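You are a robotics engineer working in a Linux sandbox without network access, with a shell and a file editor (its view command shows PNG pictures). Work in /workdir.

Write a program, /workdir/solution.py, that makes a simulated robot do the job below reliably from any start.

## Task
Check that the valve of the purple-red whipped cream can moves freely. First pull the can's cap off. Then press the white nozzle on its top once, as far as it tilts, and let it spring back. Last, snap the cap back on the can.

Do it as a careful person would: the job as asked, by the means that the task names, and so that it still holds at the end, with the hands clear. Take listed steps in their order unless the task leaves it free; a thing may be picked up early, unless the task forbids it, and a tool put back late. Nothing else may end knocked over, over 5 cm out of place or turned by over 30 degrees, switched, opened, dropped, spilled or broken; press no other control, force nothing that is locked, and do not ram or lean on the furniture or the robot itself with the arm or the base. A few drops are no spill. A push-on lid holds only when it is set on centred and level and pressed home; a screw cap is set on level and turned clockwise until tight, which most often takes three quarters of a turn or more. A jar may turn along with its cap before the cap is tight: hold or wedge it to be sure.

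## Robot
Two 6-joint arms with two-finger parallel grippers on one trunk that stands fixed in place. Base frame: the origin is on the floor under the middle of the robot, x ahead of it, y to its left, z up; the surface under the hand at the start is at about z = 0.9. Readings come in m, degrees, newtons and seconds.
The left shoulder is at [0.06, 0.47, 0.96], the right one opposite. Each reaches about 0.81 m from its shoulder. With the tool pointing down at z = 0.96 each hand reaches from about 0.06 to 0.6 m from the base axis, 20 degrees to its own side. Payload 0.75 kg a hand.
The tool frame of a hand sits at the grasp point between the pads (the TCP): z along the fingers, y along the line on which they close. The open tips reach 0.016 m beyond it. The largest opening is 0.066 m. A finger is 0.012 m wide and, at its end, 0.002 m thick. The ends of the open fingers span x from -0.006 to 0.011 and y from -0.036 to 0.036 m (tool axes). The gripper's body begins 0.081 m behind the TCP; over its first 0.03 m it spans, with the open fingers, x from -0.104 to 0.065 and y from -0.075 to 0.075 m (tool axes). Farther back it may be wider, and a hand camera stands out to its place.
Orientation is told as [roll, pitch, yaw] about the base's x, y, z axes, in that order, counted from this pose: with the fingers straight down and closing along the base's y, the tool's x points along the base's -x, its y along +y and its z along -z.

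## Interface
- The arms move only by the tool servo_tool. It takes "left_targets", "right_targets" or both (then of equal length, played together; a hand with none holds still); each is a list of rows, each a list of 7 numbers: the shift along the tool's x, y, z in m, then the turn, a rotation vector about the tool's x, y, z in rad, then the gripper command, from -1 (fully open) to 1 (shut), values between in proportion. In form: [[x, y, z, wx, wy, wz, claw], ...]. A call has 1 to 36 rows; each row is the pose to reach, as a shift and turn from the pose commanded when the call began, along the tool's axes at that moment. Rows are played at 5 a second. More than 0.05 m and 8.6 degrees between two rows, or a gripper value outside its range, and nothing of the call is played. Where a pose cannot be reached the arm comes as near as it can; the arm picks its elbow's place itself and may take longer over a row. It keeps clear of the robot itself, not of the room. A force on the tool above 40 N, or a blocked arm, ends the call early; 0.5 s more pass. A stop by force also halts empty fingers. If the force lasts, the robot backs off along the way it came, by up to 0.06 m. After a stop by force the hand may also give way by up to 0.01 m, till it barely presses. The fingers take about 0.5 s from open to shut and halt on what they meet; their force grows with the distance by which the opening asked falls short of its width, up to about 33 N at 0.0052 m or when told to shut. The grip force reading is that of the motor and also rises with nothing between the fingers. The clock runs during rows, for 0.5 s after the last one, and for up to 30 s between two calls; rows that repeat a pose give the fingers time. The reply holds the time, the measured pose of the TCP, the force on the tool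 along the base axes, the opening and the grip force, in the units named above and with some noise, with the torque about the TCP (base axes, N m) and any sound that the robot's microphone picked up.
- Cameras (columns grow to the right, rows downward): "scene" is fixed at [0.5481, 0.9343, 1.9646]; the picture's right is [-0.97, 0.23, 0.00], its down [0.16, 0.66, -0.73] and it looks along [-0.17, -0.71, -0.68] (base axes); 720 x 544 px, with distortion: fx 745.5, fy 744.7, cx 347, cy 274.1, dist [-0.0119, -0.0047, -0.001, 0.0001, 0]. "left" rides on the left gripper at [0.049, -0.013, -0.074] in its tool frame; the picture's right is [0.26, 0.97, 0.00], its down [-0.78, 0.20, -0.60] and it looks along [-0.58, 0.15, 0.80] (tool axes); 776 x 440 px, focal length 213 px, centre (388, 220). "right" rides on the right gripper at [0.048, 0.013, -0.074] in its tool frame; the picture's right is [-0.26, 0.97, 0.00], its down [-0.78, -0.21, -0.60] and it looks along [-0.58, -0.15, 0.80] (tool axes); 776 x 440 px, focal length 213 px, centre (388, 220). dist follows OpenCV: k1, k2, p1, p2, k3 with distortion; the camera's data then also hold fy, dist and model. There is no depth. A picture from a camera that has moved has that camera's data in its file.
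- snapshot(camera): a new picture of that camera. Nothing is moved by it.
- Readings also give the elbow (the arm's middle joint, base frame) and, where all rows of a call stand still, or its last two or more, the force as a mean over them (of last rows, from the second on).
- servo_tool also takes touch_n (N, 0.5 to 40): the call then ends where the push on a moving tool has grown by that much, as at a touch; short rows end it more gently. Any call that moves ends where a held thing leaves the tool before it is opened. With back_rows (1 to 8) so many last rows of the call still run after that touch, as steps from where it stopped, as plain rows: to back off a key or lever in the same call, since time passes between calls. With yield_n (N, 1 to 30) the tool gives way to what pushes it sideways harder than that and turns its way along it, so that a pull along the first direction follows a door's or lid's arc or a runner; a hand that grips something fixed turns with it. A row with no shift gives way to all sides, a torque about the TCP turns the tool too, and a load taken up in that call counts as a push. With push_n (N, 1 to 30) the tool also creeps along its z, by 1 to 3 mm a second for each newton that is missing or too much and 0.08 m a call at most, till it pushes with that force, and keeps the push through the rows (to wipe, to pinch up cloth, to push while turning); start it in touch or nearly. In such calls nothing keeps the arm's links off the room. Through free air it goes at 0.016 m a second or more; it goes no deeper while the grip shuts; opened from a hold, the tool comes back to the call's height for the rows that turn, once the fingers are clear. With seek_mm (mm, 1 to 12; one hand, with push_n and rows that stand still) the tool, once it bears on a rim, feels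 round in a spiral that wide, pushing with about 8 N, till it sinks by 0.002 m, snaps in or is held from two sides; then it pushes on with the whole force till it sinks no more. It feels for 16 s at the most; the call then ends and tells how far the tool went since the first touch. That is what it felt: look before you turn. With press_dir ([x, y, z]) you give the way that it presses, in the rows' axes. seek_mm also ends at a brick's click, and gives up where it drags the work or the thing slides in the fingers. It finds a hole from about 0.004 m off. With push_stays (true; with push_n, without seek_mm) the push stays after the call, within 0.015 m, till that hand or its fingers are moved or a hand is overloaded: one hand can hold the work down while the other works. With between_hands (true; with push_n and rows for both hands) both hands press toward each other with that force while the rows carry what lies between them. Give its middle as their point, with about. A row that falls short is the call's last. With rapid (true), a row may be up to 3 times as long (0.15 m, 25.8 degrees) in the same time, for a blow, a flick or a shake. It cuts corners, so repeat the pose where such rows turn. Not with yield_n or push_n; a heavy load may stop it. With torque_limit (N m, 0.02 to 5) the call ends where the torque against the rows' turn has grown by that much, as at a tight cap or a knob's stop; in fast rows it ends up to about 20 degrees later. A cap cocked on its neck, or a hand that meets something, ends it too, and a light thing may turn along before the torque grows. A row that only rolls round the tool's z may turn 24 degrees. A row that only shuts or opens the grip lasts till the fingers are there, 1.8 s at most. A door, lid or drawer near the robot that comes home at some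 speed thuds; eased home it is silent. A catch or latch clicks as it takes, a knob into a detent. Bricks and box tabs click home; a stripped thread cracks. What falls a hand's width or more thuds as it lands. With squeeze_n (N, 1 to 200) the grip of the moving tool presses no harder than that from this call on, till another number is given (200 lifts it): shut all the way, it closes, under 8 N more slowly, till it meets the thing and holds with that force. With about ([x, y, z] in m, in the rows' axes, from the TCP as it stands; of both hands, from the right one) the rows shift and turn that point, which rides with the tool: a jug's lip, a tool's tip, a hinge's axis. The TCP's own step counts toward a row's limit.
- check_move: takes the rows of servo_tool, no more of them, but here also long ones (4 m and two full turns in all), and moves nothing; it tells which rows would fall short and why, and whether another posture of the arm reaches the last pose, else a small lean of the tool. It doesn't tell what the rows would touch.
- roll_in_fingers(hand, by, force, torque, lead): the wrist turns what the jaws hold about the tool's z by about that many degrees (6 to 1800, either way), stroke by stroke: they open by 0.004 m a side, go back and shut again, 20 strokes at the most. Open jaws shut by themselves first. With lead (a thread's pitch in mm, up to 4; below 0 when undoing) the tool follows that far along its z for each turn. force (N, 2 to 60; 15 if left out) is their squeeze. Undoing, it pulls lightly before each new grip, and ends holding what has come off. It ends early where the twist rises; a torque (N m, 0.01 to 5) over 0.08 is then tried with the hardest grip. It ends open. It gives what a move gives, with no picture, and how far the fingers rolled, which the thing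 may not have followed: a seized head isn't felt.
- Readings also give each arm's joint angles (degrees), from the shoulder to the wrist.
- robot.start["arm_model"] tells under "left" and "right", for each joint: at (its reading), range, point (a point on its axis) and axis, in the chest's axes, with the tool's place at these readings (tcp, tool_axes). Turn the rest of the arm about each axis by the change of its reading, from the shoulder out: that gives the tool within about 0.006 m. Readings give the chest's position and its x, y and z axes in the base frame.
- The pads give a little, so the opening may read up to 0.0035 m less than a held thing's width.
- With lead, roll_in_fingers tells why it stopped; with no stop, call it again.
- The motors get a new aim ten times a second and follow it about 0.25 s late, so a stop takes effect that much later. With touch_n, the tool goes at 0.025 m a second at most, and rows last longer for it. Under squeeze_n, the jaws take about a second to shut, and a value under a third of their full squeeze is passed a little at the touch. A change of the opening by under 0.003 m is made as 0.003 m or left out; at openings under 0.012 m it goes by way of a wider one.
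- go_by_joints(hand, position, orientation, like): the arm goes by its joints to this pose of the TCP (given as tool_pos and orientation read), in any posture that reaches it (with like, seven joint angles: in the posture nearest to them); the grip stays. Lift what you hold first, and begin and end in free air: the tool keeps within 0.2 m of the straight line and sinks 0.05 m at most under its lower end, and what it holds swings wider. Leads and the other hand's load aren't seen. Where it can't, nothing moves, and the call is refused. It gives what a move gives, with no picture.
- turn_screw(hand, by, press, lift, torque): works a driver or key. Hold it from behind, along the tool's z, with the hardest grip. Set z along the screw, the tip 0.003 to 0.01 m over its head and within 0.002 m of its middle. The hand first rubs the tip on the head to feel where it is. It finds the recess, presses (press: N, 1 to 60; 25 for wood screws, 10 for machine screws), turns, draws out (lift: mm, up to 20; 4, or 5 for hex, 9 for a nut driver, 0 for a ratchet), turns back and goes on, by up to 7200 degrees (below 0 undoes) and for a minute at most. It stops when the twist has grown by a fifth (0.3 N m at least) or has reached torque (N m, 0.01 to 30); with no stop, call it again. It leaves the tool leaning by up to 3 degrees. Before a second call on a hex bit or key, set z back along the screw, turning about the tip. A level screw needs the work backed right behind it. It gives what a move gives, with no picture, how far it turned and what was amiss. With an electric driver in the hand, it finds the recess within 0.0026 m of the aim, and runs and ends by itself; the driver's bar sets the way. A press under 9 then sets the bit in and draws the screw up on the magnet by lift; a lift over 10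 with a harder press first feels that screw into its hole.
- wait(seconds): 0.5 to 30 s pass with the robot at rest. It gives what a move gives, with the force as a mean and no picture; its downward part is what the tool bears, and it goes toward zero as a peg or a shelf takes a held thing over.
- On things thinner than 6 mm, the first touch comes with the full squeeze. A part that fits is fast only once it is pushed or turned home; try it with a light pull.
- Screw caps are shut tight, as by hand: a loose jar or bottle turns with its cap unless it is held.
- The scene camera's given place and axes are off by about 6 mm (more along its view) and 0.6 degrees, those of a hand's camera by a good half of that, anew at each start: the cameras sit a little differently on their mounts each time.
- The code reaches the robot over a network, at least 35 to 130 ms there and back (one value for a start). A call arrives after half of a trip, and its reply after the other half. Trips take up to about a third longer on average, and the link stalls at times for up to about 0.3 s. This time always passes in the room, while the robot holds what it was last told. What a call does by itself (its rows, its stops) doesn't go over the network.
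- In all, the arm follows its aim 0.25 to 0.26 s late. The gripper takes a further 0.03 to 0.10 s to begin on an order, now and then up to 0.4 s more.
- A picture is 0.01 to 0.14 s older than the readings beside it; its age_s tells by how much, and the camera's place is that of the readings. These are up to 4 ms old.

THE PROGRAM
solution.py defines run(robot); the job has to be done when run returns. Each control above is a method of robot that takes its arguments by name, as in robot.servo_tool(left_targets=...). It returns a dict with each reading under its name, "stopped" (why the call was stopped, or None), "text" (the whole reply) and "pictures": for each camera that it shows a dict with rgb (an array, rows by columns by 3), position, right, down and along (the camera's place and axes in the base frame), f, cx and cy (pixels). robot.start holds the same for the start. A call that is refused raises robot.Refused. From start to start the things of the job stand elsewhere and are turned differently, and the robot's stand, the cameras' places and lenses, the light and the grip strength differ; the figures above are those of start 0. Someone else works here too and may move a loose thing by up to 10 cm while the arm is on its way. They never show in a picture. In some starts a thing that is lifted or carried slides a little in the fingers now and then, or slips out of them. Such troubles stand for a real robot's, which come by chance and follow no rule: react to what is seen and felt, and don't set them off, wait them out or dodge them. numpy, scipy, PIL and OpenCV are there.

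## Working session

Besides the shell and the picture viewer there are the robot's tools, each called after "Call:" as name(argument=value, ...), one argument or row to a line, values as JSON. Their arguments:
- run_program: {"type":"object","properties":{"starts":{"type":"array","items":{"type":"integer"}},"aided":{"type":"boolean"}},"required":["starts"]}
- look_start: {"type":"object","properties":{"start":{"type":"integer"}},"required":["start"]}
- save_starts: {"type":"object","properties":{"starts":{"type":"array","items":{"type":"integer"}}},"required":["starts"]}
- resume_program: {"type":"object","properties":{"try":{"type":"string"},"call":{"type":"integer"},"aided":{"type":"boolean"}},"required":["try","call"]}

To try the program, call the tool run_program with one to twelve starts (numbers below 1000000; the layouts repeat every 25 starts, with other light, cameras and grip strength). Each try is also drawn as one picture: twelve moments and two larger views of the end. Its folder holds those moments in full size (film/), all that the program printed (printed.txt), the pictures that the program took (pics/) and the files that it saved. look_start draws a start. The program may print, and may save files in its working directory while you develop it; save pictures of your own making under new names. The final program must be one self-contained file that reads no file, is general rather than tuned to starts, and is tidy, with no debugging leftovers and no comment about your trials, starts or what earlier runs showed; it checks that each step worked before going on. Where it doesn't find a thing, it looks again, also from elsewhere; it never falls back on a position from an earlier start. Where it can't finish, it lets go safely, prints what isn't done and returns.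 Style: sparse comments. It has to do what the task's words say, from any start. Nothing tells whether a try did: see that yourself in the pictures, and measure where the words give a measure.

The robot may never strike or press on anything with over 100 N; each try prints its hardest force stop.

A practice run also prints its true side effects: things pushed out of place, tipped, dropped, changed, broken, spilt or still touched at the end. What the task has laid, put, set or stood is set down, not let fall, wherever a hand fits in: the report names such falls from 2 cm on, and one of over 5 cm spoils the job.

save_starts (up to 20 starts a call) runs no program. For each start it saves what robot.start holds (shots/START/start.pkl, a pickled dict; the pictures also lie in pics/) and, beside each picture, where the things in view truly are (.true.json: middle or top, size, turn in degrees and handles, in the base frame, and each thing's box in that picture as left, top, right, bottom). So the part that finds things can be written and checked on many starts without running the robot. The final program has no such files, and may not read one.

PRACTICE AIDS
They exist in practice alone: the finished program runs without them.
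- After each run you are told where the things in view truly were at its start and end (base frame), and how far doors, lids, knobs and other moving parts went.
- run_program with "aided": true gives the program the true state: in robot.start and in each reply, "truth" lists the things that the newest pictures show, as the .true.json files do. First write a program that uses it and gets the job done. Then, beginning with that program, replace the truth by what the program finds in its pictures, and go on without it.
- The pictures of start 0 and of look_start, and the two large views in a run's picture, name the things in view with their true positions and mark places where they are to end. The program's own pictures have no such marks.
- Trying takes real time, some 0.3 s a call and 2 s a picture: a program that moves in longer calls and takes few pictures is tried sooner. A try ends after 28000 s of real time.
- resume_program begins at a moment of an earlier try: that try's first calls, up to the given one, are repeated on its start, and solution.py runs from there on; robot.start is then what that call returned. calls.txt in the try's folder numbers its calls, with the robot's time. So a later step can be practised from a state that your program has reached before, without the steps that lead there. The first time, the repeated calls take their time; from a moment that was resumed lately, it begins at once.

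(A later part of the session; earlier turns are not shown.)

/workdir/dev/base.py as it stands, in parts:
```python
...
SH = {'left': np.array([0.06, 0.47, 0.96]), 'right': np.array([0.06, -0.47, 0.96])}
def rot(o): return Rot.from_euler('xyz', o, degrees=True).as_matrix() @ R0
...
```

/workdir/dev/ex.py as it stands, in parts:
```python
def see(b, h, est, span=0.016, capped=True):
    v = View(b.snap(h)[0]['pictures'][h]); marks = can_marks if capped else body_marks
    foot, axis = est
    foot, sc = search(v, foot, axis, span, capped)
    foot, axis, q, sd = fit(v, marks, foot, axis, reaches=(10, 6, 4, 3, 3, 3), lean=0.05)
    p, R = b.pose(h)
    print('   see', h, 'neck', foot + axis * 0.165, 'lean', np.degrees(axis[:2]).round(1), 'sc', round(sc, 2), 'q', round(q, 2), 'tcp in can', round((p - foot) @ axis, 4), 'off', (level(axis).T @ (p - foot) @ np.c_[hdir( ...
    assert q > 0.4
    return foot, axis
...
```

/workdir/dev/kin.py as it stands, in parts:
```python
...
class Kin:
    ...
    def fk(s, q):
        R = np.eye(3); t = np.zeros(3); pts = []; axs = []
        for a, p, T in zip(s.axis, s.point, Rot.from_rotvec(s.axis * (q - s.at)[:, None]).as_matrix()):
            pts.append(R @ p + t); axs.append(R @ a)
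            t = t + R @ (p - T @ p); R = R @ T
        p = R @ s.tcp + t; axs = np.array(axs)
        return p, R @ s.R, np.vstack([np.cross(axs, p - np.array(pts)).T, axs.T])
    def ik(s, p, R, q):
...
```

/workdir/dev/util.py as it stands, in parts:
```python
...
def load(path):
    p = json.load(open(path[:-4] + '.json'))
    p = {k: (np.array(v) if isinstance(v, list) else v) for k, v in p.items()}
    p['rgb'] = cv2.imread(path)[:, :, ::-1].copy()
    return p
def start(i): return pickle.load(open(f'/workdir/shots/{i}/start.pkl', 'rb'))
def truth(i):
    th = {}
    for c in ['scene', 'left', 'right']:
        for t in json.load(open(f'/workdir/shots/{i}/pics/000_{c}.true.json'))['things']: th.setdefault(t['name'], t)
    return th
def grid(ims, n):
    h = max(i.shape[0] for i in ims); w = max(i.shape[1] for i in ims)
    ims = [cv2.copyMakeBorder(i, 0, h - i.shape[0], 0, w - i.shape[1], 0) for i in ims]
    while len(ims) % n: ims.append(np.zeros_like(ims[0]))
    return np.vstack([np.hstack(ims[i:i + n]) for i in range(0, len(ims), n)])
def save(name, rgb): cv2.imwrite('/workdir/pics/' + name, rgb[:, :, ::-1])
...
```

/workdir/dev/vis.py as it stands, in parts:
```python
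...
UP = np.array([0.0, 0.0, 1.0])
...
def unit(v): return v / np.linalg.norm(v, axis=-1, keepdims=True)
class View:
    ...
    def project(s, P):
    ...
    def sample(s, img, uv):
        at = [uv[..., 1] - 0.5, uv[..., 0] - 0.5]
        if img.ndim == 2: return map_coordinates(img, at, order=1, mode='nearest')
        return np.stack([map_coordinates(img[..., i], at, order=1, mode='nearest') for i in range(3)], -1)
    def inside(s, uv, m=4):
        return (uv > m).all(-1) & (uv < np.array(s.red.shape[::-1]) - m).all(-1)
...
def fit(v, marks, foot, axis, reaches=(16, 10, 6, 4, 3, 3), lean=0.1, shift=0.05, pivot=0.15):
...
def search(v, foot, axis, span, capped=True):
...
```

```bash
cd /workdir; ls runs/006_start13 runs/006_start13/pics runs/007_start13/pics runs/005_start13/pics; cat shots/13/pics/000_scene.true.json | python3 -c "
import json,sys
for t in json.load(sys.stdin)['things']: print(t)"; cat runs/007_start13/printed.txt | cut -c1-330 | tail -75
```

```text
runs/005_start13/pics:
000_left.json
000_left.png
000_right.json
000_right.png
000_scene.json
000_scene.png
004_left.json
004_left.png
005_right.json
005_right.png
008_left.json
008_left.png
012_left.json
012_left.png
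015_left.json
015_left.png
019_left.json
019_left.png
022_left.json
022_left.png
026_left.json
026_left.png
027_right.json
027_right.png
028_scene.json
028_scene.png
030_left.json
030_left.png
034_left.json
034_left.png
039_left.json
039_left.png

runs/006_start13:
calls.txt
film
film.png
log.pkl
pics
printed.txt
solution.py

runs/006_start13/pics:
043_right.json
043_right.png
046_right.json
046_right.png
050_right.json
050_right.png
053_right.json
053_right.png
057_right.json
057_right.png
059_right.json
059_right.png
060_scene.json
060_scene.png
061_left.json
061_left.png
078_scene.json
078_scene.png
079_left.json
079_left.png
080_right.json
080_right.png

runs/007_start13/pics:
082_right.json
082_right.png
083_scene.json
083_scene.png
106_right.json
106_right.png
107_scene.json
107_scene.png
125_right.json
125_right.png
126_scene.json
126_scene.png
{'name': 'whipped cream can', 'centre': [0.42, -0.001, 0.984], 'size': [0.066, 0.066, 0.168], 'yaw': 59.0, 'tilt': 0, 'foot_top_z': [0.9, 1.067], 'box': [324, 424, 395, 561]}
{'name': 'can cap', 'centre': [0.42, -0.001, 1.088], 'size': [0.036, 0.035, 0.039], 'yaw': 59.0, 'tilt': 0, 'foot_top_z': [1.068, 1.107], 'box': [341, 390, 380, 448]}
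{'name': 'stand mixer beater', 'centre': [0.67, -0.66, 1.031], 'moves': 'turns', 'axis': [0.0, 0.0, 1.0], 'pivot': [0.67, -0.66, 1.088], 'now': 0.0, 'shut_open': [0.0, 180.0]}
{'name': 'mixer bowl', 'centre': [0.67, -0.678, 1.016], 'size': [0.237, 0.2, 0.15], 'yaw': -90.0, 'tilt': 0, 'foot_top_z': [0.94, 1.091], 'handles': [[0.67, -0.79, 1.04]]}
             r t=62.1 p=[0.4253 0.0012 1.1455] lag=[  1.2489  -0.4985 -10.321 ] adr=[50.5 41.9 -3.1] cmd=[50.8 40.8 -2.9] F=[-10.6, -12.7, -9.8] op=0.0335 gf=32.1 q=[52.8, 18.7, 0.0, 60.9, -2.2, 52.4, -0.3] stop=None
cap_to       r t=64.0 p=[0.4257 0.0022 1.1097] lag=[  1.6489   4.5015 -20.121 ] adr=[50.6 42.9 -3.3] cmd=[50.8 40.8 -2.9] F=[9.9, 14.2, 6.9] op=0.0335 gf=31.6 q=[52.8, 18.6, 0.0, 67.5, -2.1, 46.9, -0.4] stop=None
       {'ream can': ([0.422, 0.001, 0.984], None, 0), 'can cap': ([0.424, 0.006, 1.12], None, 2), 'm nozzle': ([0.423, 0.001, 1.083], 0.0, None), 'lve stem': ([0.423, 0.001, 1.068], 0.0, None)} []
cap_to       r t=65.4 p=[ 0.4257 -0.0019  1.1089] lag=[  2.6489   5.4015 -30.921 ] adr=[50.6 43.9 -3.2] cmd=[50.8 40.8 -2.9] F=[2.4, 3.1, -6.6] op=0.0335 gf=32.5 q=[52.4, 18.3, 0.0, 67.6, -1.7, 48.0, -0.9] stop=None
       {'ream can': ([0.422, 0.001, 0.984], None, 0), 'can cap': ([0.424, 0.002, 1.119], None, 1), 'm nozzle': ([0.423, 0.001, 1.083], 0.0, None), 'lve stem': ([0.423, 0.001, 1.068], 0.0, None)} []
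cap_to       r t=66.8 p=[ 0.4254 -0.0028  1.1194] lag=[  3.3489   5.5015 -31.421 ] adr=[50.6 43.9 -3.2] cmd=[50.8 40.8 -2.9] F=[-0.1, 1.7, -8.1] op=0.0335 gf=32.3 q=[52.4, 18.3, 0.0, 65.5, -1.7, 50.1, -0.9] stop=None
       {'ream can': ([0.422, 0.001, 0.984], None, 0), 'can cap': ([0.424, 0.001, 1.13], None, 1), 'm nozzle': ([0.423, 0.001, 1.083], 0.0, None), 'lve stem': ([0.423, 0.001, 1.068], 0.0, None)} []
             r t=67.6 p=[ 0.4254 -0.0029  1.1199] lag=[  3.3489   5.4015 -30.921 ] adr=[50.6 43.9 -3.2] cmd=[50.8 40.8 -2.9] F=[0.2, 1.2, -6.9] op=0.0335 gf=32.2 q=[52.4, 18.3, 0.0, 65.5, -1.7, 50.1, -0.9] stop=None
cap_to       r t=69.4 p=[ 0.4249 -0.0039  1.1052] lag=[  3.8489   4.4015 -25.621 ] adr=[50.5 43.5 -3.2] cmd=[50.8 40.8 -2.9] F=[12.8, 15.3, 5.8] op=0.0335 gf=31.9 q=[52.4, 17.6, 0.0, 69.5, -1.8, 46.4, -0.8] stop=None
       {'ream can': ([0.422, 0.001, 0.984], None, 0), 'can cap': ([0.424, 0.0, 1.116], None, 1), 'm nozzle': ([0.423, 0.001, 1.083], 0.0, None), 'lve stem': ([0.423, 0.001, 1.068], 0.0, None)} []
cap_to       r t=70.5 p=[ 0.4235 -0.0035  1.0988] lag=[  3.4489   3.8015 -26.021 ] adr=[50.6 43.6 -3.2] cmd=[50.8 40.8 -2.9] F=[11.7, 14.1, 4.4] op=0.0335 gf=32.0 q=[52.6, 17.5, 0.0, 70.8, -2.1, 45.3, -0.5] stop=None
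       {'ream can': ([0.422, 0.001, 0.984], None, 0), 'can cap': ([0.422, 0.001, 1.109], None, 1), 'm nozzle': ([0.423, 0.001, 1.083], 0.0, None), 'lve stem': ([0.423, 0.001, 1.068], 0.0, None)} []
cap_to       r t=71.5 p=[ 0.4234 -0.0035  1.099 ] lag=[  2.3489   3.8015 -26.821 ] adr=[50.6 43.6 -3.2] cmd=[50.8 40.8 -2.9] F=[7.1, 8.9, 0.3] op=0.0335 gf=31.4 q=[52.6, 17.5, 0.0, 70.8, -2.1, 45.3, -0.5] stop=None
       {'ream can': ([0.422, 0.001, 0.984], None, 0), 'can cap': ([0.422, 0.001, 1.109], None, 1), 'm nozzle': ([0.423, 0.001, 1.083], 0.0, None), 'lve stem': ([0.423, 0.001, 1.068], 0.0, None)} []
push 239     r t=72.5 p=[ 0.4227 -0.0046  1.1   ] lag=[  2.9365   4.8445 -25.821 ] adr=[50.6 43.5 -3.2] cmd=[50.8 40.8 -2.9] F=[11.4, 16.3, 5.3] op=0.0335 gf=32.5 q=[52.6, 17.2, 0.0, 71.1, -2.1, 45.3, -0.5] stop=None
       {'ream can': ([0.422, 0.001, 0.984], None, 0), 'can cap': ([0.422, 0.0, 1.11], None, 1), 'm nozzle': ([0.423, 0.001, 1.083], 0.0, None), 'lve stem': ([0.423, 0.001, 1.068], 0.0, None)} []
push 239     r t=73.4 p=[ 0.4211 -0.0066  1.1001] lag=[  2.6241   4.9874 -25.721 ] adr=[50.6 43.5 -3.2] cmd=[50.8 40.8 -2.9] F=[12.5, 16.2, 5.6] op=0.0335 gf=31.9 q=[52.6, 16.6, 0.0, 72.0, -2.1, 44.9, -0.5] stop=None
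       {'ream can': ([0.422, 0.001, 0.984], None, 0), 'can cap': ([0.42, -0.003, 1.11], None, 1), 'm nozzle': ([0.423, 0.001, 1.083], 0.0, None), 'lve stem': ([0.423, 0.001, 1.068], 0.0, None)} []
push 239     r t=74.4 p=[ 0.4202 -0.0082  1.1007] lag=[  3.0117   5.5303 -25.121 ] adr=[50.6 43.4 -3.2] cmd=[50.8 40.8 -2.9] F=[11.3, 17.0, 5.5] op=0.0335 gf=31.6 q=[52.6, 16.2, 0.0, 72.6, -2.0, 44.8, -0.5] stop=None
       {'ream can': ([0.422, 0.001, 0.984], None, 0), 'can cap': ([0.419, -0.004, 1.111], None, 1), 'm nozzle': ([0.423, 0.001, 1.083], 0.0, None), 'lve stem': ([0.423, 0.001, 1.068], 0.0, None)} []
push 239     r t=75.4 p=[ 0.4181 -0.0105  1.1014] lag=[  2.1993   5.3732 -24.421 ] adr=[50.6 43.4 -3.2] cmd=[50.8 40.8 -2.9] F=[11.1, 16.6, 5.8] op=0.0335 gf=32.3 q=[52.5, 15.5, 0.0, 73.4, -2.0, 44.6, -0.5] stop=None
       {'ream can': ([0.422, 0.001, 0.984], None, 0), 'can cap': ([0.417, -0.006, 1.112], None, 1), 'm nozzle': ([0.423, 0.001, 1.083], 0.0, None), 'lve stem': ([0.423, 0.001, 1.068], 0.0, None)} []
push 239     r t=76.4 p=[ 0.4168 -0.0125  1.1011] lag=[  2.1869   5.5161 -24.721 ] adr=[50.6 43.4 -3.2] cmd=[50.8 40.8 -2.9] F=[13.5, 17.7, 5.4] op=0.0335 gf=32.0 q=[52.5, 15.0, 0.0, 74.2, -1.9, 44.3, -0.6] stop=None
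       {'ream can': ([0.422, 0.001, 0.984], None, 0), 'can cap': ([0.416, -0.008, 1.111], None, 1), 'm nozzle': ([0.422, 0.0, 1.083], -1.3, None), 'lve stem': ([0.422, 0.001, 1.068], -0.2, None)} []
push 239     r t=77.3 p=[ 0.4159 -0.0135  1.1014] lag=[  2.5745   6.659  -24.421 ] adr=[50.6 43.2 -3.2] cmd=[50.8 40.8 -2.9] F=[13.4, 19.1, 6.5] op=0.0335 gf=31.6 q=[52.5, 14.7, 0.0, 74.7, -1.9, 43.9, -0.7] stop=None
       {'ream can': ([0.422, 0.0, 0.984], None, 0), 'can cap': ([0.415, -0.009, 1.112], None, 2), 'm nozzle': ([0.421, 0.0, 1.083], -2.4, None), 'lve stem': ([0.422, 0.0, 1.068], -0.2, None)} []
push 239     r t=78.3 p=[ 0.4148 -0.0152  1.1018] lag=[  2.7621   7.102  -24.021 ] adr=[50.8 43.2 -3.1] cmd=[50.8 40.8 -2.9] F=[13.1, 20.9, 5.7] op=0.0335 gf=31.9 q=[52.5, 14.2, 0.0, 75.4, -1.8, 43.6, -0.7] stop=None
       {'ream can': ([0.421, 0.0, 0.984], None, 1), 'can cap': ([0.413, -0.011, 1.112], None, 2), 'm nozzle': ([0.42, -0.001, 1.084], -3.2, None), 'lve stem': ([0.42, -0.001, 1.068], 0.0, None)} []
push 239     r t=79.3 p=[ 0.4132 -0.017   1.102 ] lag=[  2.4497   7.4449 -23.821 ] adr=[50.9 43.1 -3. ] cmd=[50.8 40.8 -2.9] F=[14.7, 21.3, 5.5] op=0.0335 gf=31.8 q=[52.5, 13.7, 0.0, 76.1, -1.7, 43.4, -0.7] stop=None
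       {'ream can': ([0.421, -0.001, 0.984], None, 1), 'can cap': ([0.412, -0.013, 1.112], None, 2), 'm nozzle': ([0.418, -0.003, 1.084], -4.2, None), 'lve stem': ([0.419, -0.002, 1.068], 0.7, None)} []
push 239     r t=80.3 p=[ 0.4112 -0.019   1.1021] lag=[  1.7373   7.5878 -23.721 ] adr=[51.  43.1 -2.9] cmd=[50.8 40.8 -2.9] F=[14.7, 21.7, 4.7] op=0.0335 gf=32.1 q=[52.5, 13.1, 0.0, 76.9, -1.6, 43.2, -0.8] stop=None
       {'ream can': ([0.419, -0.002, 0.985], None, 2), 'can cap': ([0.41, -0.015, 1.112], None, 2), 'm nozzle': ([0.417, -0.005, 1.084], -4.6, None), 'lve stem': ([0.417, -0.003, 1.068], 0.9, None)} []
push 239     r t=81.2 p=[ 0.4103 -0.0199  1.1023] lag=[  2.1249   8.8307 -23.521 ] adr=[51.  43.1 -2.9] cmd=[50.8 40.8 -2.9] F=[15.9, 21.6, 4.1] op=0.0335 gf=31.7 q=[52.5, 12.8, 0.0, 77.3, -1.5, 43.1, -0.8] stop=None
       {'ream can': ([0.418, -0.002, 0.985], None, 2), 'can cap': ([0.409, -0.016, 1.113], None, 2), 'm nozzle': ([0.416, -0.006, 1.084], -5.0, None), 'lve stem': ([0.416, -0.004, 1.069], 1.2, None)} []
push 239     r t=82.2 p=[ 0.4086 -0.022   1.1023] lag=[  1.7125   8.8736 -23.521 ] adr=[51.2 43.1 -2.8] cmd=[50.8 40.8 -2.9] F=[14.1, 22.7, 4.9] op=0.0335 gf=31.7 q=[52.5, 12.3, 0.0, 78.0, -1.4, 42.9, -0.9] stop=None
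       {'ream can': ([0.417, -0.003, 0.985], None, 2), 'can cap': ([0.407, -0.018, 1.113], None, 2), 'm nozzle': ([0.414, -0.007, 1.084], -5.5, None), 'lve stem': ([0.415, -0.005, 1.069], 1.1, None)} []
             r t=83.1 p=[ 0.4085 -0.0221  1.1024] lag=[  1.6125   8.7736 -23.421 ] adr=[51.2 43.1 -2.8] cmd=[50.8 40.8 -2.9] F=[13.9, 22.3, 4.7] op=0.0335 gf=31.4 q=[52.5, 12.2, 0.0, 78.1, -1.4, 42.9, -0.9] stop=None
cap_to       r t=85.1 p=[ 0.4212 -0.0118  1.1139] lag=[-1.6875  0.0736 -8.921 ] adr=[50.7 41.8 -3. ] cmd=[50.8 40.8 -2.9] F=[-10.8, -13.2, -7.8] op=0.0335 gf=31.6 q=[52.1, 15.0, 0.0, 72.6, -1.5, 44.3, -1.1] stop=None
       {'ream can': ([0.42, -0.001, 0.984], None, 1), 'can cap': ([0.42, -0.008, 1.124], None, 3), 'm nozzle': ([0.421, -0.001, 1.084], -0.0, None), 'lve stem': ([0.421, -0.001, 1.068], 0.0, None)} []
cap_to       r t=86.7 p=[ 0.4259 -0.0046  1.0993] lag=[ 0.0125 -1.7264 -9.521 ] adr=[50.6 42.1 -3.2] cmd=[50.8 40.8 -2.9] F=[-10.4, -14.8, -5.4] op=0.0335 gf=31.2 q=[52.2, 16.9, 0.0, 72.5, -1.8, 42.9, -0.8] stop=None
       {'ream can': ([0.42, -0.001, 0.984], None, 1), 'can cap': ([0.425, -0.001, 1.11], None, 3), 'm nozzle': ([0.421, -0.001, 1.084], -0.0, None), 'lve stem': ([0.421, -0.001, 1.068], 0.0, None)} []
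cap_to       r t=87.7 p=[ 0.4241 -0.0027  1.0996] lag=[ 0.2125 -1.8264 -9.221 ] adr=[50.5 42.1 -3.3] cmd=[50.8 40.8 -2.9] F=[-8.6, -14.2, -4.7] op=0.0335 gf=31.5 q=[52.6, 16.9, 0.0, 72.4, -2.2, 42.8, -0.3] stop=None
       {'ream can': ([0.42, 0.0, 0.984], None, 1), 'can cap': ([0.423, 0.001, 1.11], None, 3), 'm nozzle': ([0.421, -0.001, 1.084], -0.0, None), 'lve stem': ([0.421, -0.001, 1.068], 0.0, None)} []
push 59      r t=88.6 p=[ 0.4251 -0.0002  1.0997] lag=[-0.0751 -1.4693 -9.121 ] adr=[50.6 41.9 -3.2] cmd=[50.8 40.8 -2.9] F=[-10.7, -14.7, -6.9] op=0.0335 gf=32.1 q=[52.6, 17.3, 0.0, 71.8, -2.3, 42.8, -0.2] stop=None
       {'ream can': ([0.42, 0.0, 0.984], None, 1), 'can cap': ([0.424, 0.003, 1.11], None, 3), 'm nozzle': ([0.421, -0.001, 1.084], -0.0, None), 'lve stem': ([0.421, -0.001, 1.068], 0.0, None)} []
push 59      r t=89.6 p=[0.4265 0.002  1.0996] lag=[ 0.0373 -1.4122 -9.221 ] adr=[50.6 41.9 -3.2] cmd=[50.8 40.8 -2.9] F=[-9.2, -14.2, -6.8] op=0.0335 gf=31.6 q=[52.7, 17.9, 0.0, 70.9, -2.3, 43.1, -0.2] stop=None
       {'ream can': ([0.42, 0.0, 0.984], None, 1), 'can cap': ([0.425, 0.006, 1.11], None, 3), 'm nozzle': ([0.421, -0.001, 1.084], -0.0, None), 'lve stem': ([0.421, -0.001, 1.068], 0.0, None)} []
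push 59      r t=90.6 p=[0.4282 0.0039 1.0997] lag=[ 0.4497 -1.6551 -9.121 ] adr=[50.4 41.9 -3.3] cmd=[50.8 40.8 -2.9] F=[-11.3, -16.8, -7.5] op=0.0335 gf=31.8 q=[52.7, 18.5, 0.0, 70.0, -2.3, 43.5, -0.2] stop=None
       {'ream can': ([0.42, 0.0, 0.984], None, 1), 'can cap': ([0.427, 0.008, 1.11], None, 3), 'm nozzle': ([0.422, 0.0, 1.084], 0.9, None), 'lve stem': ([0.421, 0.0, 1.068], 0.0, None)} []
push 59      r t=91.6 p=[0.4294 0.0054 1.1001] lag=[ 0.3621 -2.298  -8.721 ] adr=[50.4 42.  -3.3] cmd=[50.8 40.8 -2.9] F=[-11.6, -17.4, -7.6] op=0.0335 gf=31.8 q=[52.7, 19.0, 0.0, 69.2, -2.4, 43.9, -0.2] stop=None
       {'ream can': ([0.421, 0.0, 0.984], None, 1), 'can cap': ([0.428, 0.009, 1.11], None, 3), 'm nozzle': ([0.423, 0.001, 1.084], 1.6, None), 'lve stem': ([0.422, 0.001, 1.068], 0.0, None)} []
push 59      r t=92.5 p=[0.4308 0.0075 1.1   ] lag=[ 0.4745 -2.341  -8.821 ] adr=[50.5 41.9 -3.3] cmd=[50.8 40.8 -2.9] F=[-11.6, -18.7, -7.2] op=0.0335 gf=32.7 q=[52.7, 19.5, 0.0, 68.5, -2.4, 44.0, -0.2] stop=None
       {'ream can': ([0.422, 0.001, 0.984], None, 1), 'can cap': ([0.429, 0.011, 1.11], None, 3), 'm nozzle': ([0.425, 0.003, 1.084], 2.0, None), 'lve stem': ([0.424, 0.002, 1.068], -0.2, None)} []
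push 59      r t=93.5 p=[0.4322 0.009  1.1003] lag=[ 0.5869 -2.9839 -8.521 ] adr=[50.4 41.9 -3.4] cmd=[50.8 40.8 -2.9] F=[-12.9, -18.9, -7.3] op=0.0335 gf=32.1 q=[52.7, 20.0, 0.0, 67.7, -2.5, 44.3, -0.1] stop=None
       {'ream can': ([0.423, 0.002, 0.985], None, 2), 'can cap': ([0.431, 0.013, 1.111], None, 3), 'm nozzle': ([0.426, 0.004, 1.084], 2.6, None), 'lve stem': ([0.425, 0.003, 1.068], -0.4, None)} []
push 59      r t=94.5 p=[0.434  0.0113 1.1006] lag=[ 1.0993 -2.8268 -8.221 ] adr=[50.4 42.  -3.4] cmd=[50.8 40.8 -2.9] F=[-14.1, -20.4, -8.8] op=0.0335 gf=31.8 q=[52.7, 20.7, 0.0, 66.6, -2.5, 44.8, -0.1] stop=None
       {'ream can': ([0.425, 0.003, 0.985], None, 2), 'can cap': ([0.433, 0.015, 1.111], None, 3), 'm nozzle': ([0.428, 0.006, 1.084], 3.4, None), 'lve stem': ([0.427, 0.005, 1.068], -1.0, None)} []
push 59      r t=95.5 p=[0.4356 0.013  1.1006] lag=[ 1.4117 -3.2697 -8.221 ] adr=[50.2 42.  -3.6] cmd=[50.8 40.8 -2.9] F=[-13.0, -20.7, -7.8] op=0.0335 gf=31.8 q=[52.7, 21.2, 0.0, 65.7, -2.6, 45.2, -0.1] stop=None
       {'ream can': ([0.426, 0.004, 0.985], None, 2), 'can cap': ([0.434, 0.017, 1.111], None, 3), 'm nozzle': ([0.429, 0.008, 1.084], 3.8, None), 'lve stem': ([0.429, 0.006, 1.069], -0.8, None)} []
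push 59      r t=96.5 p=[0.4367 0.0145 1.101 ] lag=[ 1.2241 -3.9126 -7.821 ] adr=[50.2 42.1 -3.6] cmd=[50.8 40.8 -2.9] F=[-13.3, -22.1, -7.0] op=0.0335 gf=31.5 q=[52.7, 21.7, 0.0, 64.9, -2.6, 45.6, -0.1] stop=None
       {'ream can': ([0.427, 0.005, 0.985], None, 2), 'can cap': ([0.435, 0.018, 1.111], None, 3), 'm nozzle': ([0.431, 0.009, 1.084], 4.4, None), 'lve stem': ([0.43, 0.007, 1.069], -1.1, None)} []
push 59      r t=97.4 p=[0.4383 0.0161 1.1012] lag=[ 1.5365 -4.4555 -7.621 ] adr=[50.1 42.  -3.7] cmd=[50.8 40.8 -2.9] F=[-14.2, -22.0, -6.1] op=0.0335 gf=32.3 q=[52.7, 22.1, 0.0, 64.2, -2.7, 45.7, -0.1] stop=None
       {'ream can': ([0.428, 0.006, 0.985], None, 3), 'can cap': ([0.437, 0.02, 1.111], None, 3), 'm nozzle': ([0.432, 0.011, 1.084], 4.8, None), 'lve stem': ([0.431, 0.009, 1.069], -1.0, None)} []
push 59      r t=98.4 p=[0.4395 0.0176 1.1014] lag=[ 1.4489 -5.0985 -7.421 ] adr=[50.1 42.  -3.7] cmd=[50.8 40.8 -2.9] F=[-15.1, -22.8, -6.2] op=0.0335 gf=31.8 q=[52.7, 22.6, 0.0, 63.4, -2.7, 46.1, 0.0] stop=None
       {'ream can': ([0.429, 0.007, 0.985], None, 3), 'can cap': ([0.438, 0.021, 1.112], None, 3), 'm nozzle': ([0.433, 0.012, 1.085], 5.2, None), 'lve stem': ([0.432, 0.01, 1.069], -1.2, None)} []
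             r t=99.3 p=[0.4396 0.0177 1.1015] lag=[ 1.5489 -4.9985 -7.321 ] adr=[50.1 42.  -3.7] cmd=[50.8 40.8 -2.9] F=[-13.7, -20.9, -5.6] op=0.0335 gf=31.2 q=[52.7, 22.7, 0.0, 63.3, -2.7, 46.1, 0.0] stop=None
cap_to       r t=101.3 p=[0.4277 0.0048 1.08  ] lag=[  4.6489   3.1015 -26.821 ] adr=[50.3 43.6 -3.6] cmd=[50.8 40.8 -2.9] F=[13.8, 18.0, 4.6] op=0.0332 gf=31.2 q=[52.8, 19.4, 0.0, 71.6, -2.7, 42.6, 0.1] stop=None
       {'ream can': ([0.426, 0.004, 0.984], None, 0), 'can cap': ([0.428, 0.01, 1.09], None, 4), 'm nozzle': ([0.426, 0.005, 1.083], 0.0, None), 'lve stem': ([0.426, 0.005, 1.068], -0.0, None)} []
cap_to       r t=103.1 p=[ 0.4206 -0.004   1.0965] lag=[  2.5489   3.3015 -30.321 ] adr=[50.6 43.9 -3.3] cmd=[50.8 40.8 -2.9] F=[0.3, 3.2, -8.4] op=0.0332 gf=31.1 q=[52.9, 17.2, 0.0, 71.6, -2.4, 45.1, 0.0] stop=None
       {'ream can': ([0.426, 0.004, 0.984], None, 0), 'can cap': ([0.42, 0.001, 1.107], None, 4), 'm nozzle': ([0.426, 0.004, 1.083], 0.0, None), 'lve stem': ([0.426, 0.004, 1.068], -0.0, None)} []
cap_to       r t=104.1 p=[ 0.4218 -0.0035  1.1034] lag=[  0.7489   3.8015 -26.421 ] adr=[50.7 43.5 -3.2] cmd=[50.8 40.8 -2.9] F=[-2.6, -1.8, -8.0] op=0.0332 gf=31.0 q=[52.7, 17.2, 0.0, 70.5, -2.1, 45.8, -0.4] stop=None
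       {'ream can': ([0.426, 0.004, 0.984], None, 0), 'can cap': ([0.421, 0.001, 1.114], None, 4), 'm nozzle': ([0.426, 0.004, 1.083], 0.0, None), 'lve stem': ([0.426, 0.004, 1.068], -0.0, None)} []
```

View /workdir/runs/007_start13/film.png

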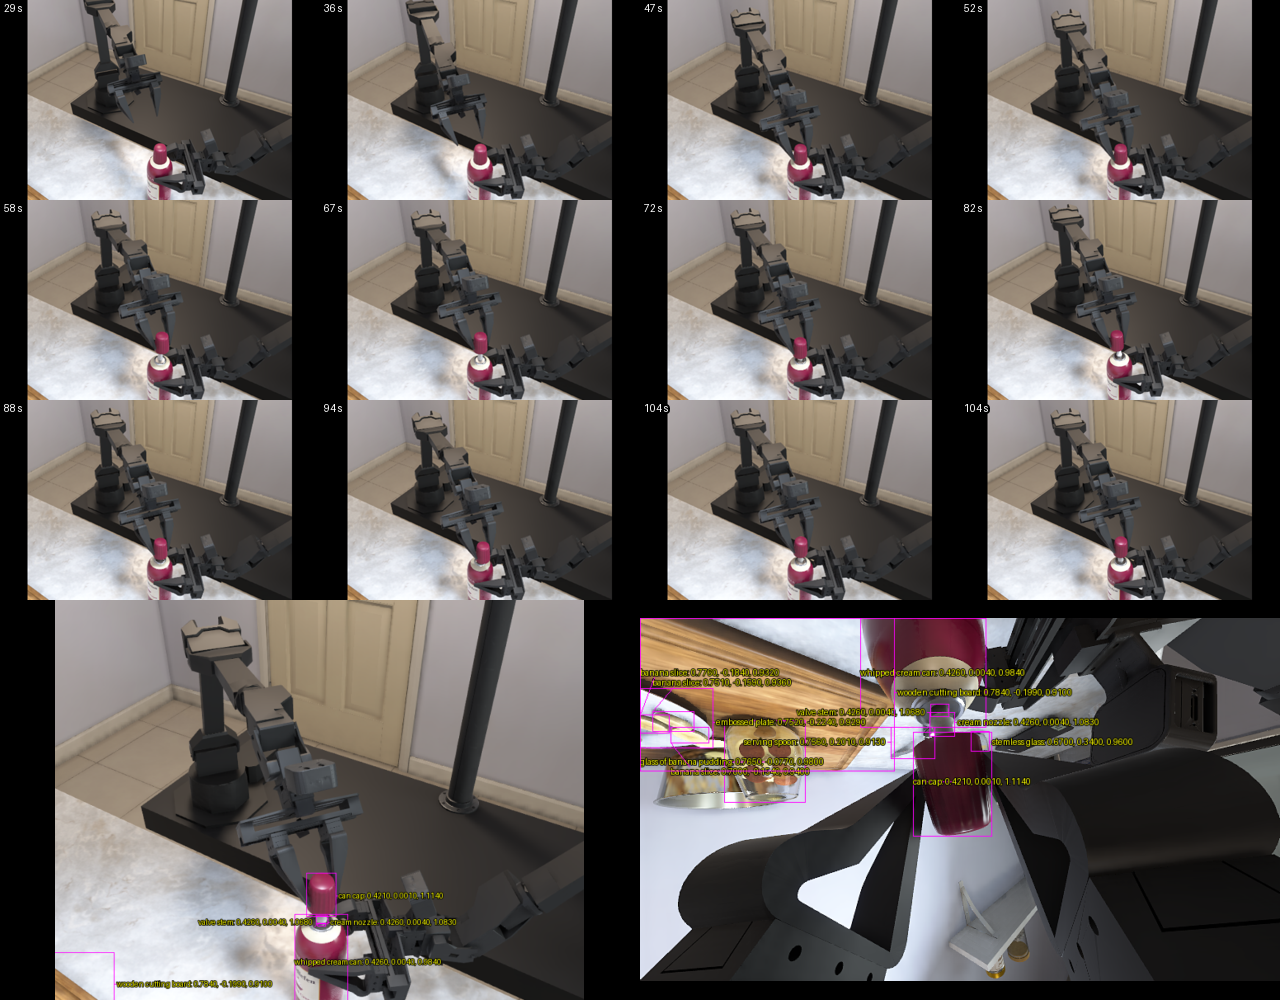

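```bash
cd /workdir; cat > dev/j1.py <<'E'
import sys; sys.path.insert(0,'dev')
from base import *; from kin import Kin; from util import *
st=start(13); K={h:Kin(st,h) for h in SH}
def series(parts):
    cmd={h:(np.array(st[h+'_tool_pos']),rot(st[h+'_orientation'])) for h in SH}; out=[]
    for folder,n in parts:
        for name,k,o,_ in pickle.load(open(f'runs/{folder}/log.pkl','rb'))[:n]:
            hs=[]
            if name=='go_by_joints': cmd[k['hand']]=(np.array(k['position']),rot(k['orientation'])); hs=[k['hand']]
            elif name=='servo_tool':
                for h in SH:
                    if h+'_targets' in k:
                        r=k[h+'_targets'][-1]; p,R=cmd[h]; cmd[h]=(p+R@r[:3],R@Rot.from_rotvec(r[3:6]).as_matrix()); hs.append(h)
            for h in hs:
                q0=np.radians(o[h+'_joint angles'])[Kin.USED]
                qm=K[h].ik(np.array(o[h+'_tool_pos']),rot(o[h+'_orientation']),q0); qc=K[h].ik(*cmd[h],q0)
                if qm is None or qc is None: continue
                J=K[h].fk(qm)[2]; tau=-J.T@np.r_[o[h+'_wrist_force'],o[h+'_ft_torque']]
                out.append((h,qm,qc,tau,q0))
    return out
S=series([('005_start13',33),('006_start13',36),('007_start13',99)])
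for h in SH:
    X=[s for s in S if s[0]==h]
    e=np.array([s[2]-s[1] for s in X]); t=np.array([s[3] for s in X])
    for j in range(6):
        A=np.c_[e[:,j],np.ones(len(e))]; c=np.linalg.lstsq(A,t[:,j],rcond=None)[0]
        print(h,j,'kp',c[0].round(1),'bias Nm',c[1].round(2),'res',(A@c-t[:,j]).std().round(2),'tau sd',t[:,j].std().round(2))
X=[s for s in S if s[0]=='right']
for a,b in zip(X[:-1],X[1:]):
    print(np.degrees(b[1]-a[1]).round(2),np.degrees(b[2]-b[1]).round(2),b[3].round(2))
print(st['arm_model']['right'])
E
python3 dev/j1.py | sed 's/  */ /g' | awk 'NR<=40 || NR>68'
```

```text
left 0 kp 182.9 bias Nm 0.27 res 0.56 tau sd 0.68
left 1 kp 208.7 bias Nm 3.31 res 0.6 tau sd 1.41
left 2 kp 296.4 bias Nm 2.6 res 0.75 tau sd 2.12
left 3 kp 6.8 bias Nm 0.04 res 0.16 tau sd 0.17
left 4 kp -12.5 bias Nm 0.48 res 0.42 tau sd 0.42
left 5 kp -0.8 bias Nm 0.01 res 0.05 tau sd 0.05
right 0 kp 196.5 bias Nm 0.21 res 0.44 tau sd 0.76
right 1 kp 24.8 bias Nm -1.1 res 2.02 tau sd 2.07
right 2 kp 486.3 bias Nm 3.57 res 1.79 tau sd 4.86
right 3 kp 4.9 bias Nm -0.02 res 0.13 tau sd 0.13
right 4 kp -2.9 bias Nm -1.12 res 3.09 tau sd 3.09
right 5 kp 0.8 bias Nm 0.0 res 0.05 tau sd 0.05
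[ -0.58 9.97 -1. 1.62 -16.5 -3.13] [-0.02 -0.14 -0.97 -1.44 -0.32 1.35] [-0.51 -0.3 -3.76 0.03 -2.05 0.06]
[ 0.01 0.27 -0.86 -4.75 -0.03 4.49] [ 0.07 -0.16 -0.88 0.51 -0.18 -0.56] [ 1.17 -0.26 -3.79 0.03 -1.91 -0.07]
[ 0.81 8.2 -15.29 1.33 17.1 -1.33] [ 0.18 -0.14 -1.2 -0.07 0.52 0.12] [ 0.19 -1.32 -4.98 -0.01 -2.61 -0.02]
[ 0.15 0.19 -0.57 -0.57 0.99 0.47] [ 0.16 -0.31 -0.9 0.15 0.19 0.08] [ 0.13 -0.68 -4.47 -0.13 -2.46 -0.09]
[ 0.04 5.72 -8.16 0.52 2.84 -0.35] [-0.24 -0.2 -1.12 0.32 0.34 -0.35] [-0.76 -1.72 -5.58 -0.13 -3.09 0.04]
[-0.53 0.17 -0.29 0.83 0.11 -1.02] [-0.09 -0.29 -1.03 -0.35 0.41 0.24] [-0.31 -0.59 -4.37 0.01 -2.58 0.07]
[ 0.04 0.08 -0.53 -1.14 0.65 0.98] [ 0.07 -0.3 -0.94 -0.04 0.33 -0.09] [ 1.1 -0.8 -4.75 0.07 -2.81 -0.08]
[ 0.04 -0.03 0.06 0.36 -0.04 -0.39] [ 0.2 -0.3 -0.9 -0.1 0.29 -0. ] [ 0.18 0.46 -1.62 0.1 -1.24 0.06]
[ 0.37 0.04 -0.06 -0.04 0.03 0.14] [-0.16 -0.33 -0.84 -0.06 0.26 -0.14] [-0.48 1.17 -1.24 -0.33 -0.92 -0.13]
[ 0.03 0.28 -0.74 -0.13 1.07 0.15] [-0.17 -0.58 -1.09 0.09 0.16 -0.31] [ 0.17 -0.86 -4.77 -0.13 -2.77 -0.04]
[-0.02 0.28 -0.73 0.05 1.05 -0.1 ] [-0.12 -0.82 -1.37 0.06 0.09 -0.24] [ 0.66 -3.21 -6.76 -0.06 -3.55 -0.05]
[ 0. 0.3 -0.81 -0.09 1.12 0.09] [-0.1 -1.06 -1.61 0.16 -0.05 -0.35] [ 0.13 -3.86 -7.75 -0.2 -4.11 -0.1 ]
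[-0.05 0.45 -1.1 0.19 1.34 -0.3 ] [-0.03 -1.42 -1.58 -0.02 -0.4 -0.07] [-0.17 -5.23 -8.9 -0.17 -4.6 -0.05]
[ 0.04 0.33 -0.96 -0.17 1.13 0.11] [-0.05 -1.65 -1.72 0.16 -0.53 -0.2 ] [ -0.15 -8.17 -11.51 -0.24 -5.65 -0.05]
[ 0.02 0.17 -0.84 -0.03 0.87 -0.06] [-0.04 -1.7 -2.01 0.21 -0.39 -0.15] [ -0.02 -9.23 -12.59 -0.19 -6.17 -0.01]
[ 0.01 0.32 -2.41 0.03 0.99 -0.08] [-0.03 -1.88 -0.76 0.18 -0.36 -0.09] [ 0.49 -3.67 -3.6 0.06 -1.71 -0.03]
[-0.02 -0.07 -0.97 0.12 0.53 -0.24] [ 0.01 -1.65 -0.98 0.07 0.14 0.13] [-0.18 -3.47 -3.85 -0.03 -1.61 0.04]
[ 0.07 0.02 -1.29 -0.26 0.98 0.27] [-0.03 -1.48 -0.92 0.34 0.21 -0.16] [ 0.23 -3.5 -4.56 0.01 -2.16 0.02]
[ 0.01 0.03 -1.39 0.05 1.16 -0.06] [-0.01 -1.3 -0.8 0.31 0.11 -0.13] [ 0.06 -3.25 -4.36 -0. -2.12 0.01]
[-0. 0. -1.19 0.05 1.08 -0.06] [ 0.01 -1.07 -0.93 0.27 0.11 -0.09] [ 0.16 -3.32 -4.77 0.05 -2.43 0.04]
[-0.04 0.08 -1.64 0.09 1.16 -0.11] [ 0.07 -0.89 -0.64 0.19 0.04 -0. ] [ 0.2 -2.8 -5.32 0.04 -3.11 0.03]
[ 0.01 0.06 -1.44 0.03 1.18 -0.04] [ 0.08 -0.66 -0.6 0.17 -0.02 0.02] [ 0.26 -2.4 -5.64 0.09 -3.58 0.03]
[-0. -0.03 -1.08 0.03 0.91 -0.04] [ 0.11 -0.32 -0.97 0.14 0.2 0.04] [ 0.61 -1.43 -5.12 0.18 -3.52 0.03]
[ 0.03 0.02 -0.04 -0.02 0.01 0.03] [ 0.08 -0.35 -0.93 0.17 0.19 0.01] [-0.32 -2.48 -5.37 -0.08 -3.36 0.02]
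[-0.02 -0.18 6.67 -0.01 -5.5 -0.02] [-0.22 -1.84 -0.08 0.32 -0.17 -0.13] [-0.5 1.17 4.72 0.02 3.01 0.07]
[-0.33 -0.16 -0.09 0.39 1.25 -0.42] [-0.18 -2.44 -0.78 0.27 0.13 -0.17] [ 0.02 -4.2 -2.16 0.08 -0.1 0.05]
[-0.04 0.01 -2.03 0.09 2.02 -0.13] [-0.12 -2.4 -0.95 0.2 0.26 -0.08] [-0.62 -4.69 -3.13 -0.12 -0.67 0.02]
[-0.01 -0.01 -0.09 0.01 0.09 -0.01] [-0.11 -2.4 -0.86 0.19 0.16 -0.06] [-0.31 -3.97 -2.65 -0.03 -0.55 0.02]
[-0.01 0.46 -0.75 0.02 0.29 -0.03] [ 0.31 0.2 -1.15 0.36 -0.2 0.29] [ 1.26 0.24 -5.64 0.18 -4.38 -0.02]
[-0. 0.03 -0.07 0. 0.04 -0.01] [ 0.31 0.16 -1.08 0.35 -0.24 0.3 ] [ 1.21 0.26 -5.12 0.2 -3.99 0.01]
[ 0.13 -3.18 8.24 -0.06 -3.44 0.26] [ 0.09 -2.52 0.02 0.35 -0.28 0.13] [-0.07 -0.32 4.93 0.19 3.43 0.11]
[-0.07 -2.27 0.1 0.54 2.47 -0.38] [-0.03 -2.23 -1. 0.14 0.15 0.07] [-1.03 -4.98 -3.03 -0.21 -0.48 0.06]
[-0.12 0.07 -1.23 0.27 0.75 -0.35] [-0.22 -1.85 -1. 0.23 0.16 -0.06] [-0.52 -3.98 -3.63 -0.09 -1.26 0.03]
{'at': [0.04, -19.21, 0.0, 90.71, -0.12, 108.97, 0.01], 'range': [[-175.0, 175.0], [-104.0, 70.0], [0.0, 0.0], [2.0, 178.0], [-175.0, 175.0], [-105.0, 126.0], [-175.0, 175.0]], 'point': [[0.06, -0.47, -0.0481], [0.06, -0.47, 0.0], [0.06, -0.47, 0.0], [0.0175, -0.47, 0.3029], [0.2072, -0.4699, 0.3663], [0.302, -0.4698, 0.3981], [0.3012, -0.47, 0.2933]], 'axis': [[0.0, 0.0, 1.0], [-0.0007, 1.0, 0.0], [0.0, 0.0, 0.0], [-0.0007, 1.0, 0.0], [0.9483, 0.0007, 0.3173], [-0.0001, 1.0, -0.002], [-0.0081, -0.002, -1.0]], 'slides': [False, False, False, False, False, False, False], 'tcp': [0.3005, -0.4702, 0.1983], 'tool_axes': [[-1.0, 0.001, 0.0074], [0.001, 1.0, -0.002], [-0.0074, -0.002, -1.0]]}
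```

```bash
cd /workdir; cat > dev/lab.py <<'E'
import sys; sys.path.insert(0,'dev')
from util import *; from vis import *
AZ=np.radians(np.arange(0,360,1.0)); Z=np.arange(0.135,0.0,-0.00057)
acc=np.zeros((len(Z),360,3)); W=np.zeros((len(Z),360))
for i in range(25):
    s=start(i); t=truth(i)['whipped cream can']; v=View(s['pictures']['scene'])
    f=np.array([*t['centre'][:2],0.9]); f,sc=search(v,f,UP,(0.03,0.03,0.0)); f,ax,q,_=fit(v,can_marks,f,UP,reaches=(6,4,3,3),lean=0.01)
    a=AZ+np.radians(t['yaw']); out=np.c_[np.cos(a),np.sin(a),0*a]
    P=f+out[None]*0.0325+Z[:,None,None]*ax; uv=v.project(P)
    e=v.pos-f; e[2]=0; w=np.clip(out@unit(e)-0.5,0,1)[None]*v.inside(uv)*(q>0.5)/np.linalg.norm(v.pos-f)**4
    acc+=v.sample(v.rgb,uv)*w[...,None]; W+=w
im=(acc/np.maximum(W,1e-6)[...,None]).astype(np.uint8)
im=cv2.resize(im,None,fx=3,fy=2,interpolation=cv2.INTER_CUBIC)
for a in range(0,360,30): cv2.putText(im,str(a),(a*3,12),0,0.45,(255,255,0))
for z in range(10,135,10): cv2.putText(im,str(z),(0,int((135-z)/0.57*2)),0,0.4,(0,255,255))
a=load('runs/005_start13/pics/004_left.png')['rgb']; b=load('runs/005_start13/pics/005_right.png')['rgb']
save('o.png',grid([im,np.hstack([a[:,118:658],b[:,118:658]])],1))
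E
python3 dev/lab.py
```

```text
(no output)
```

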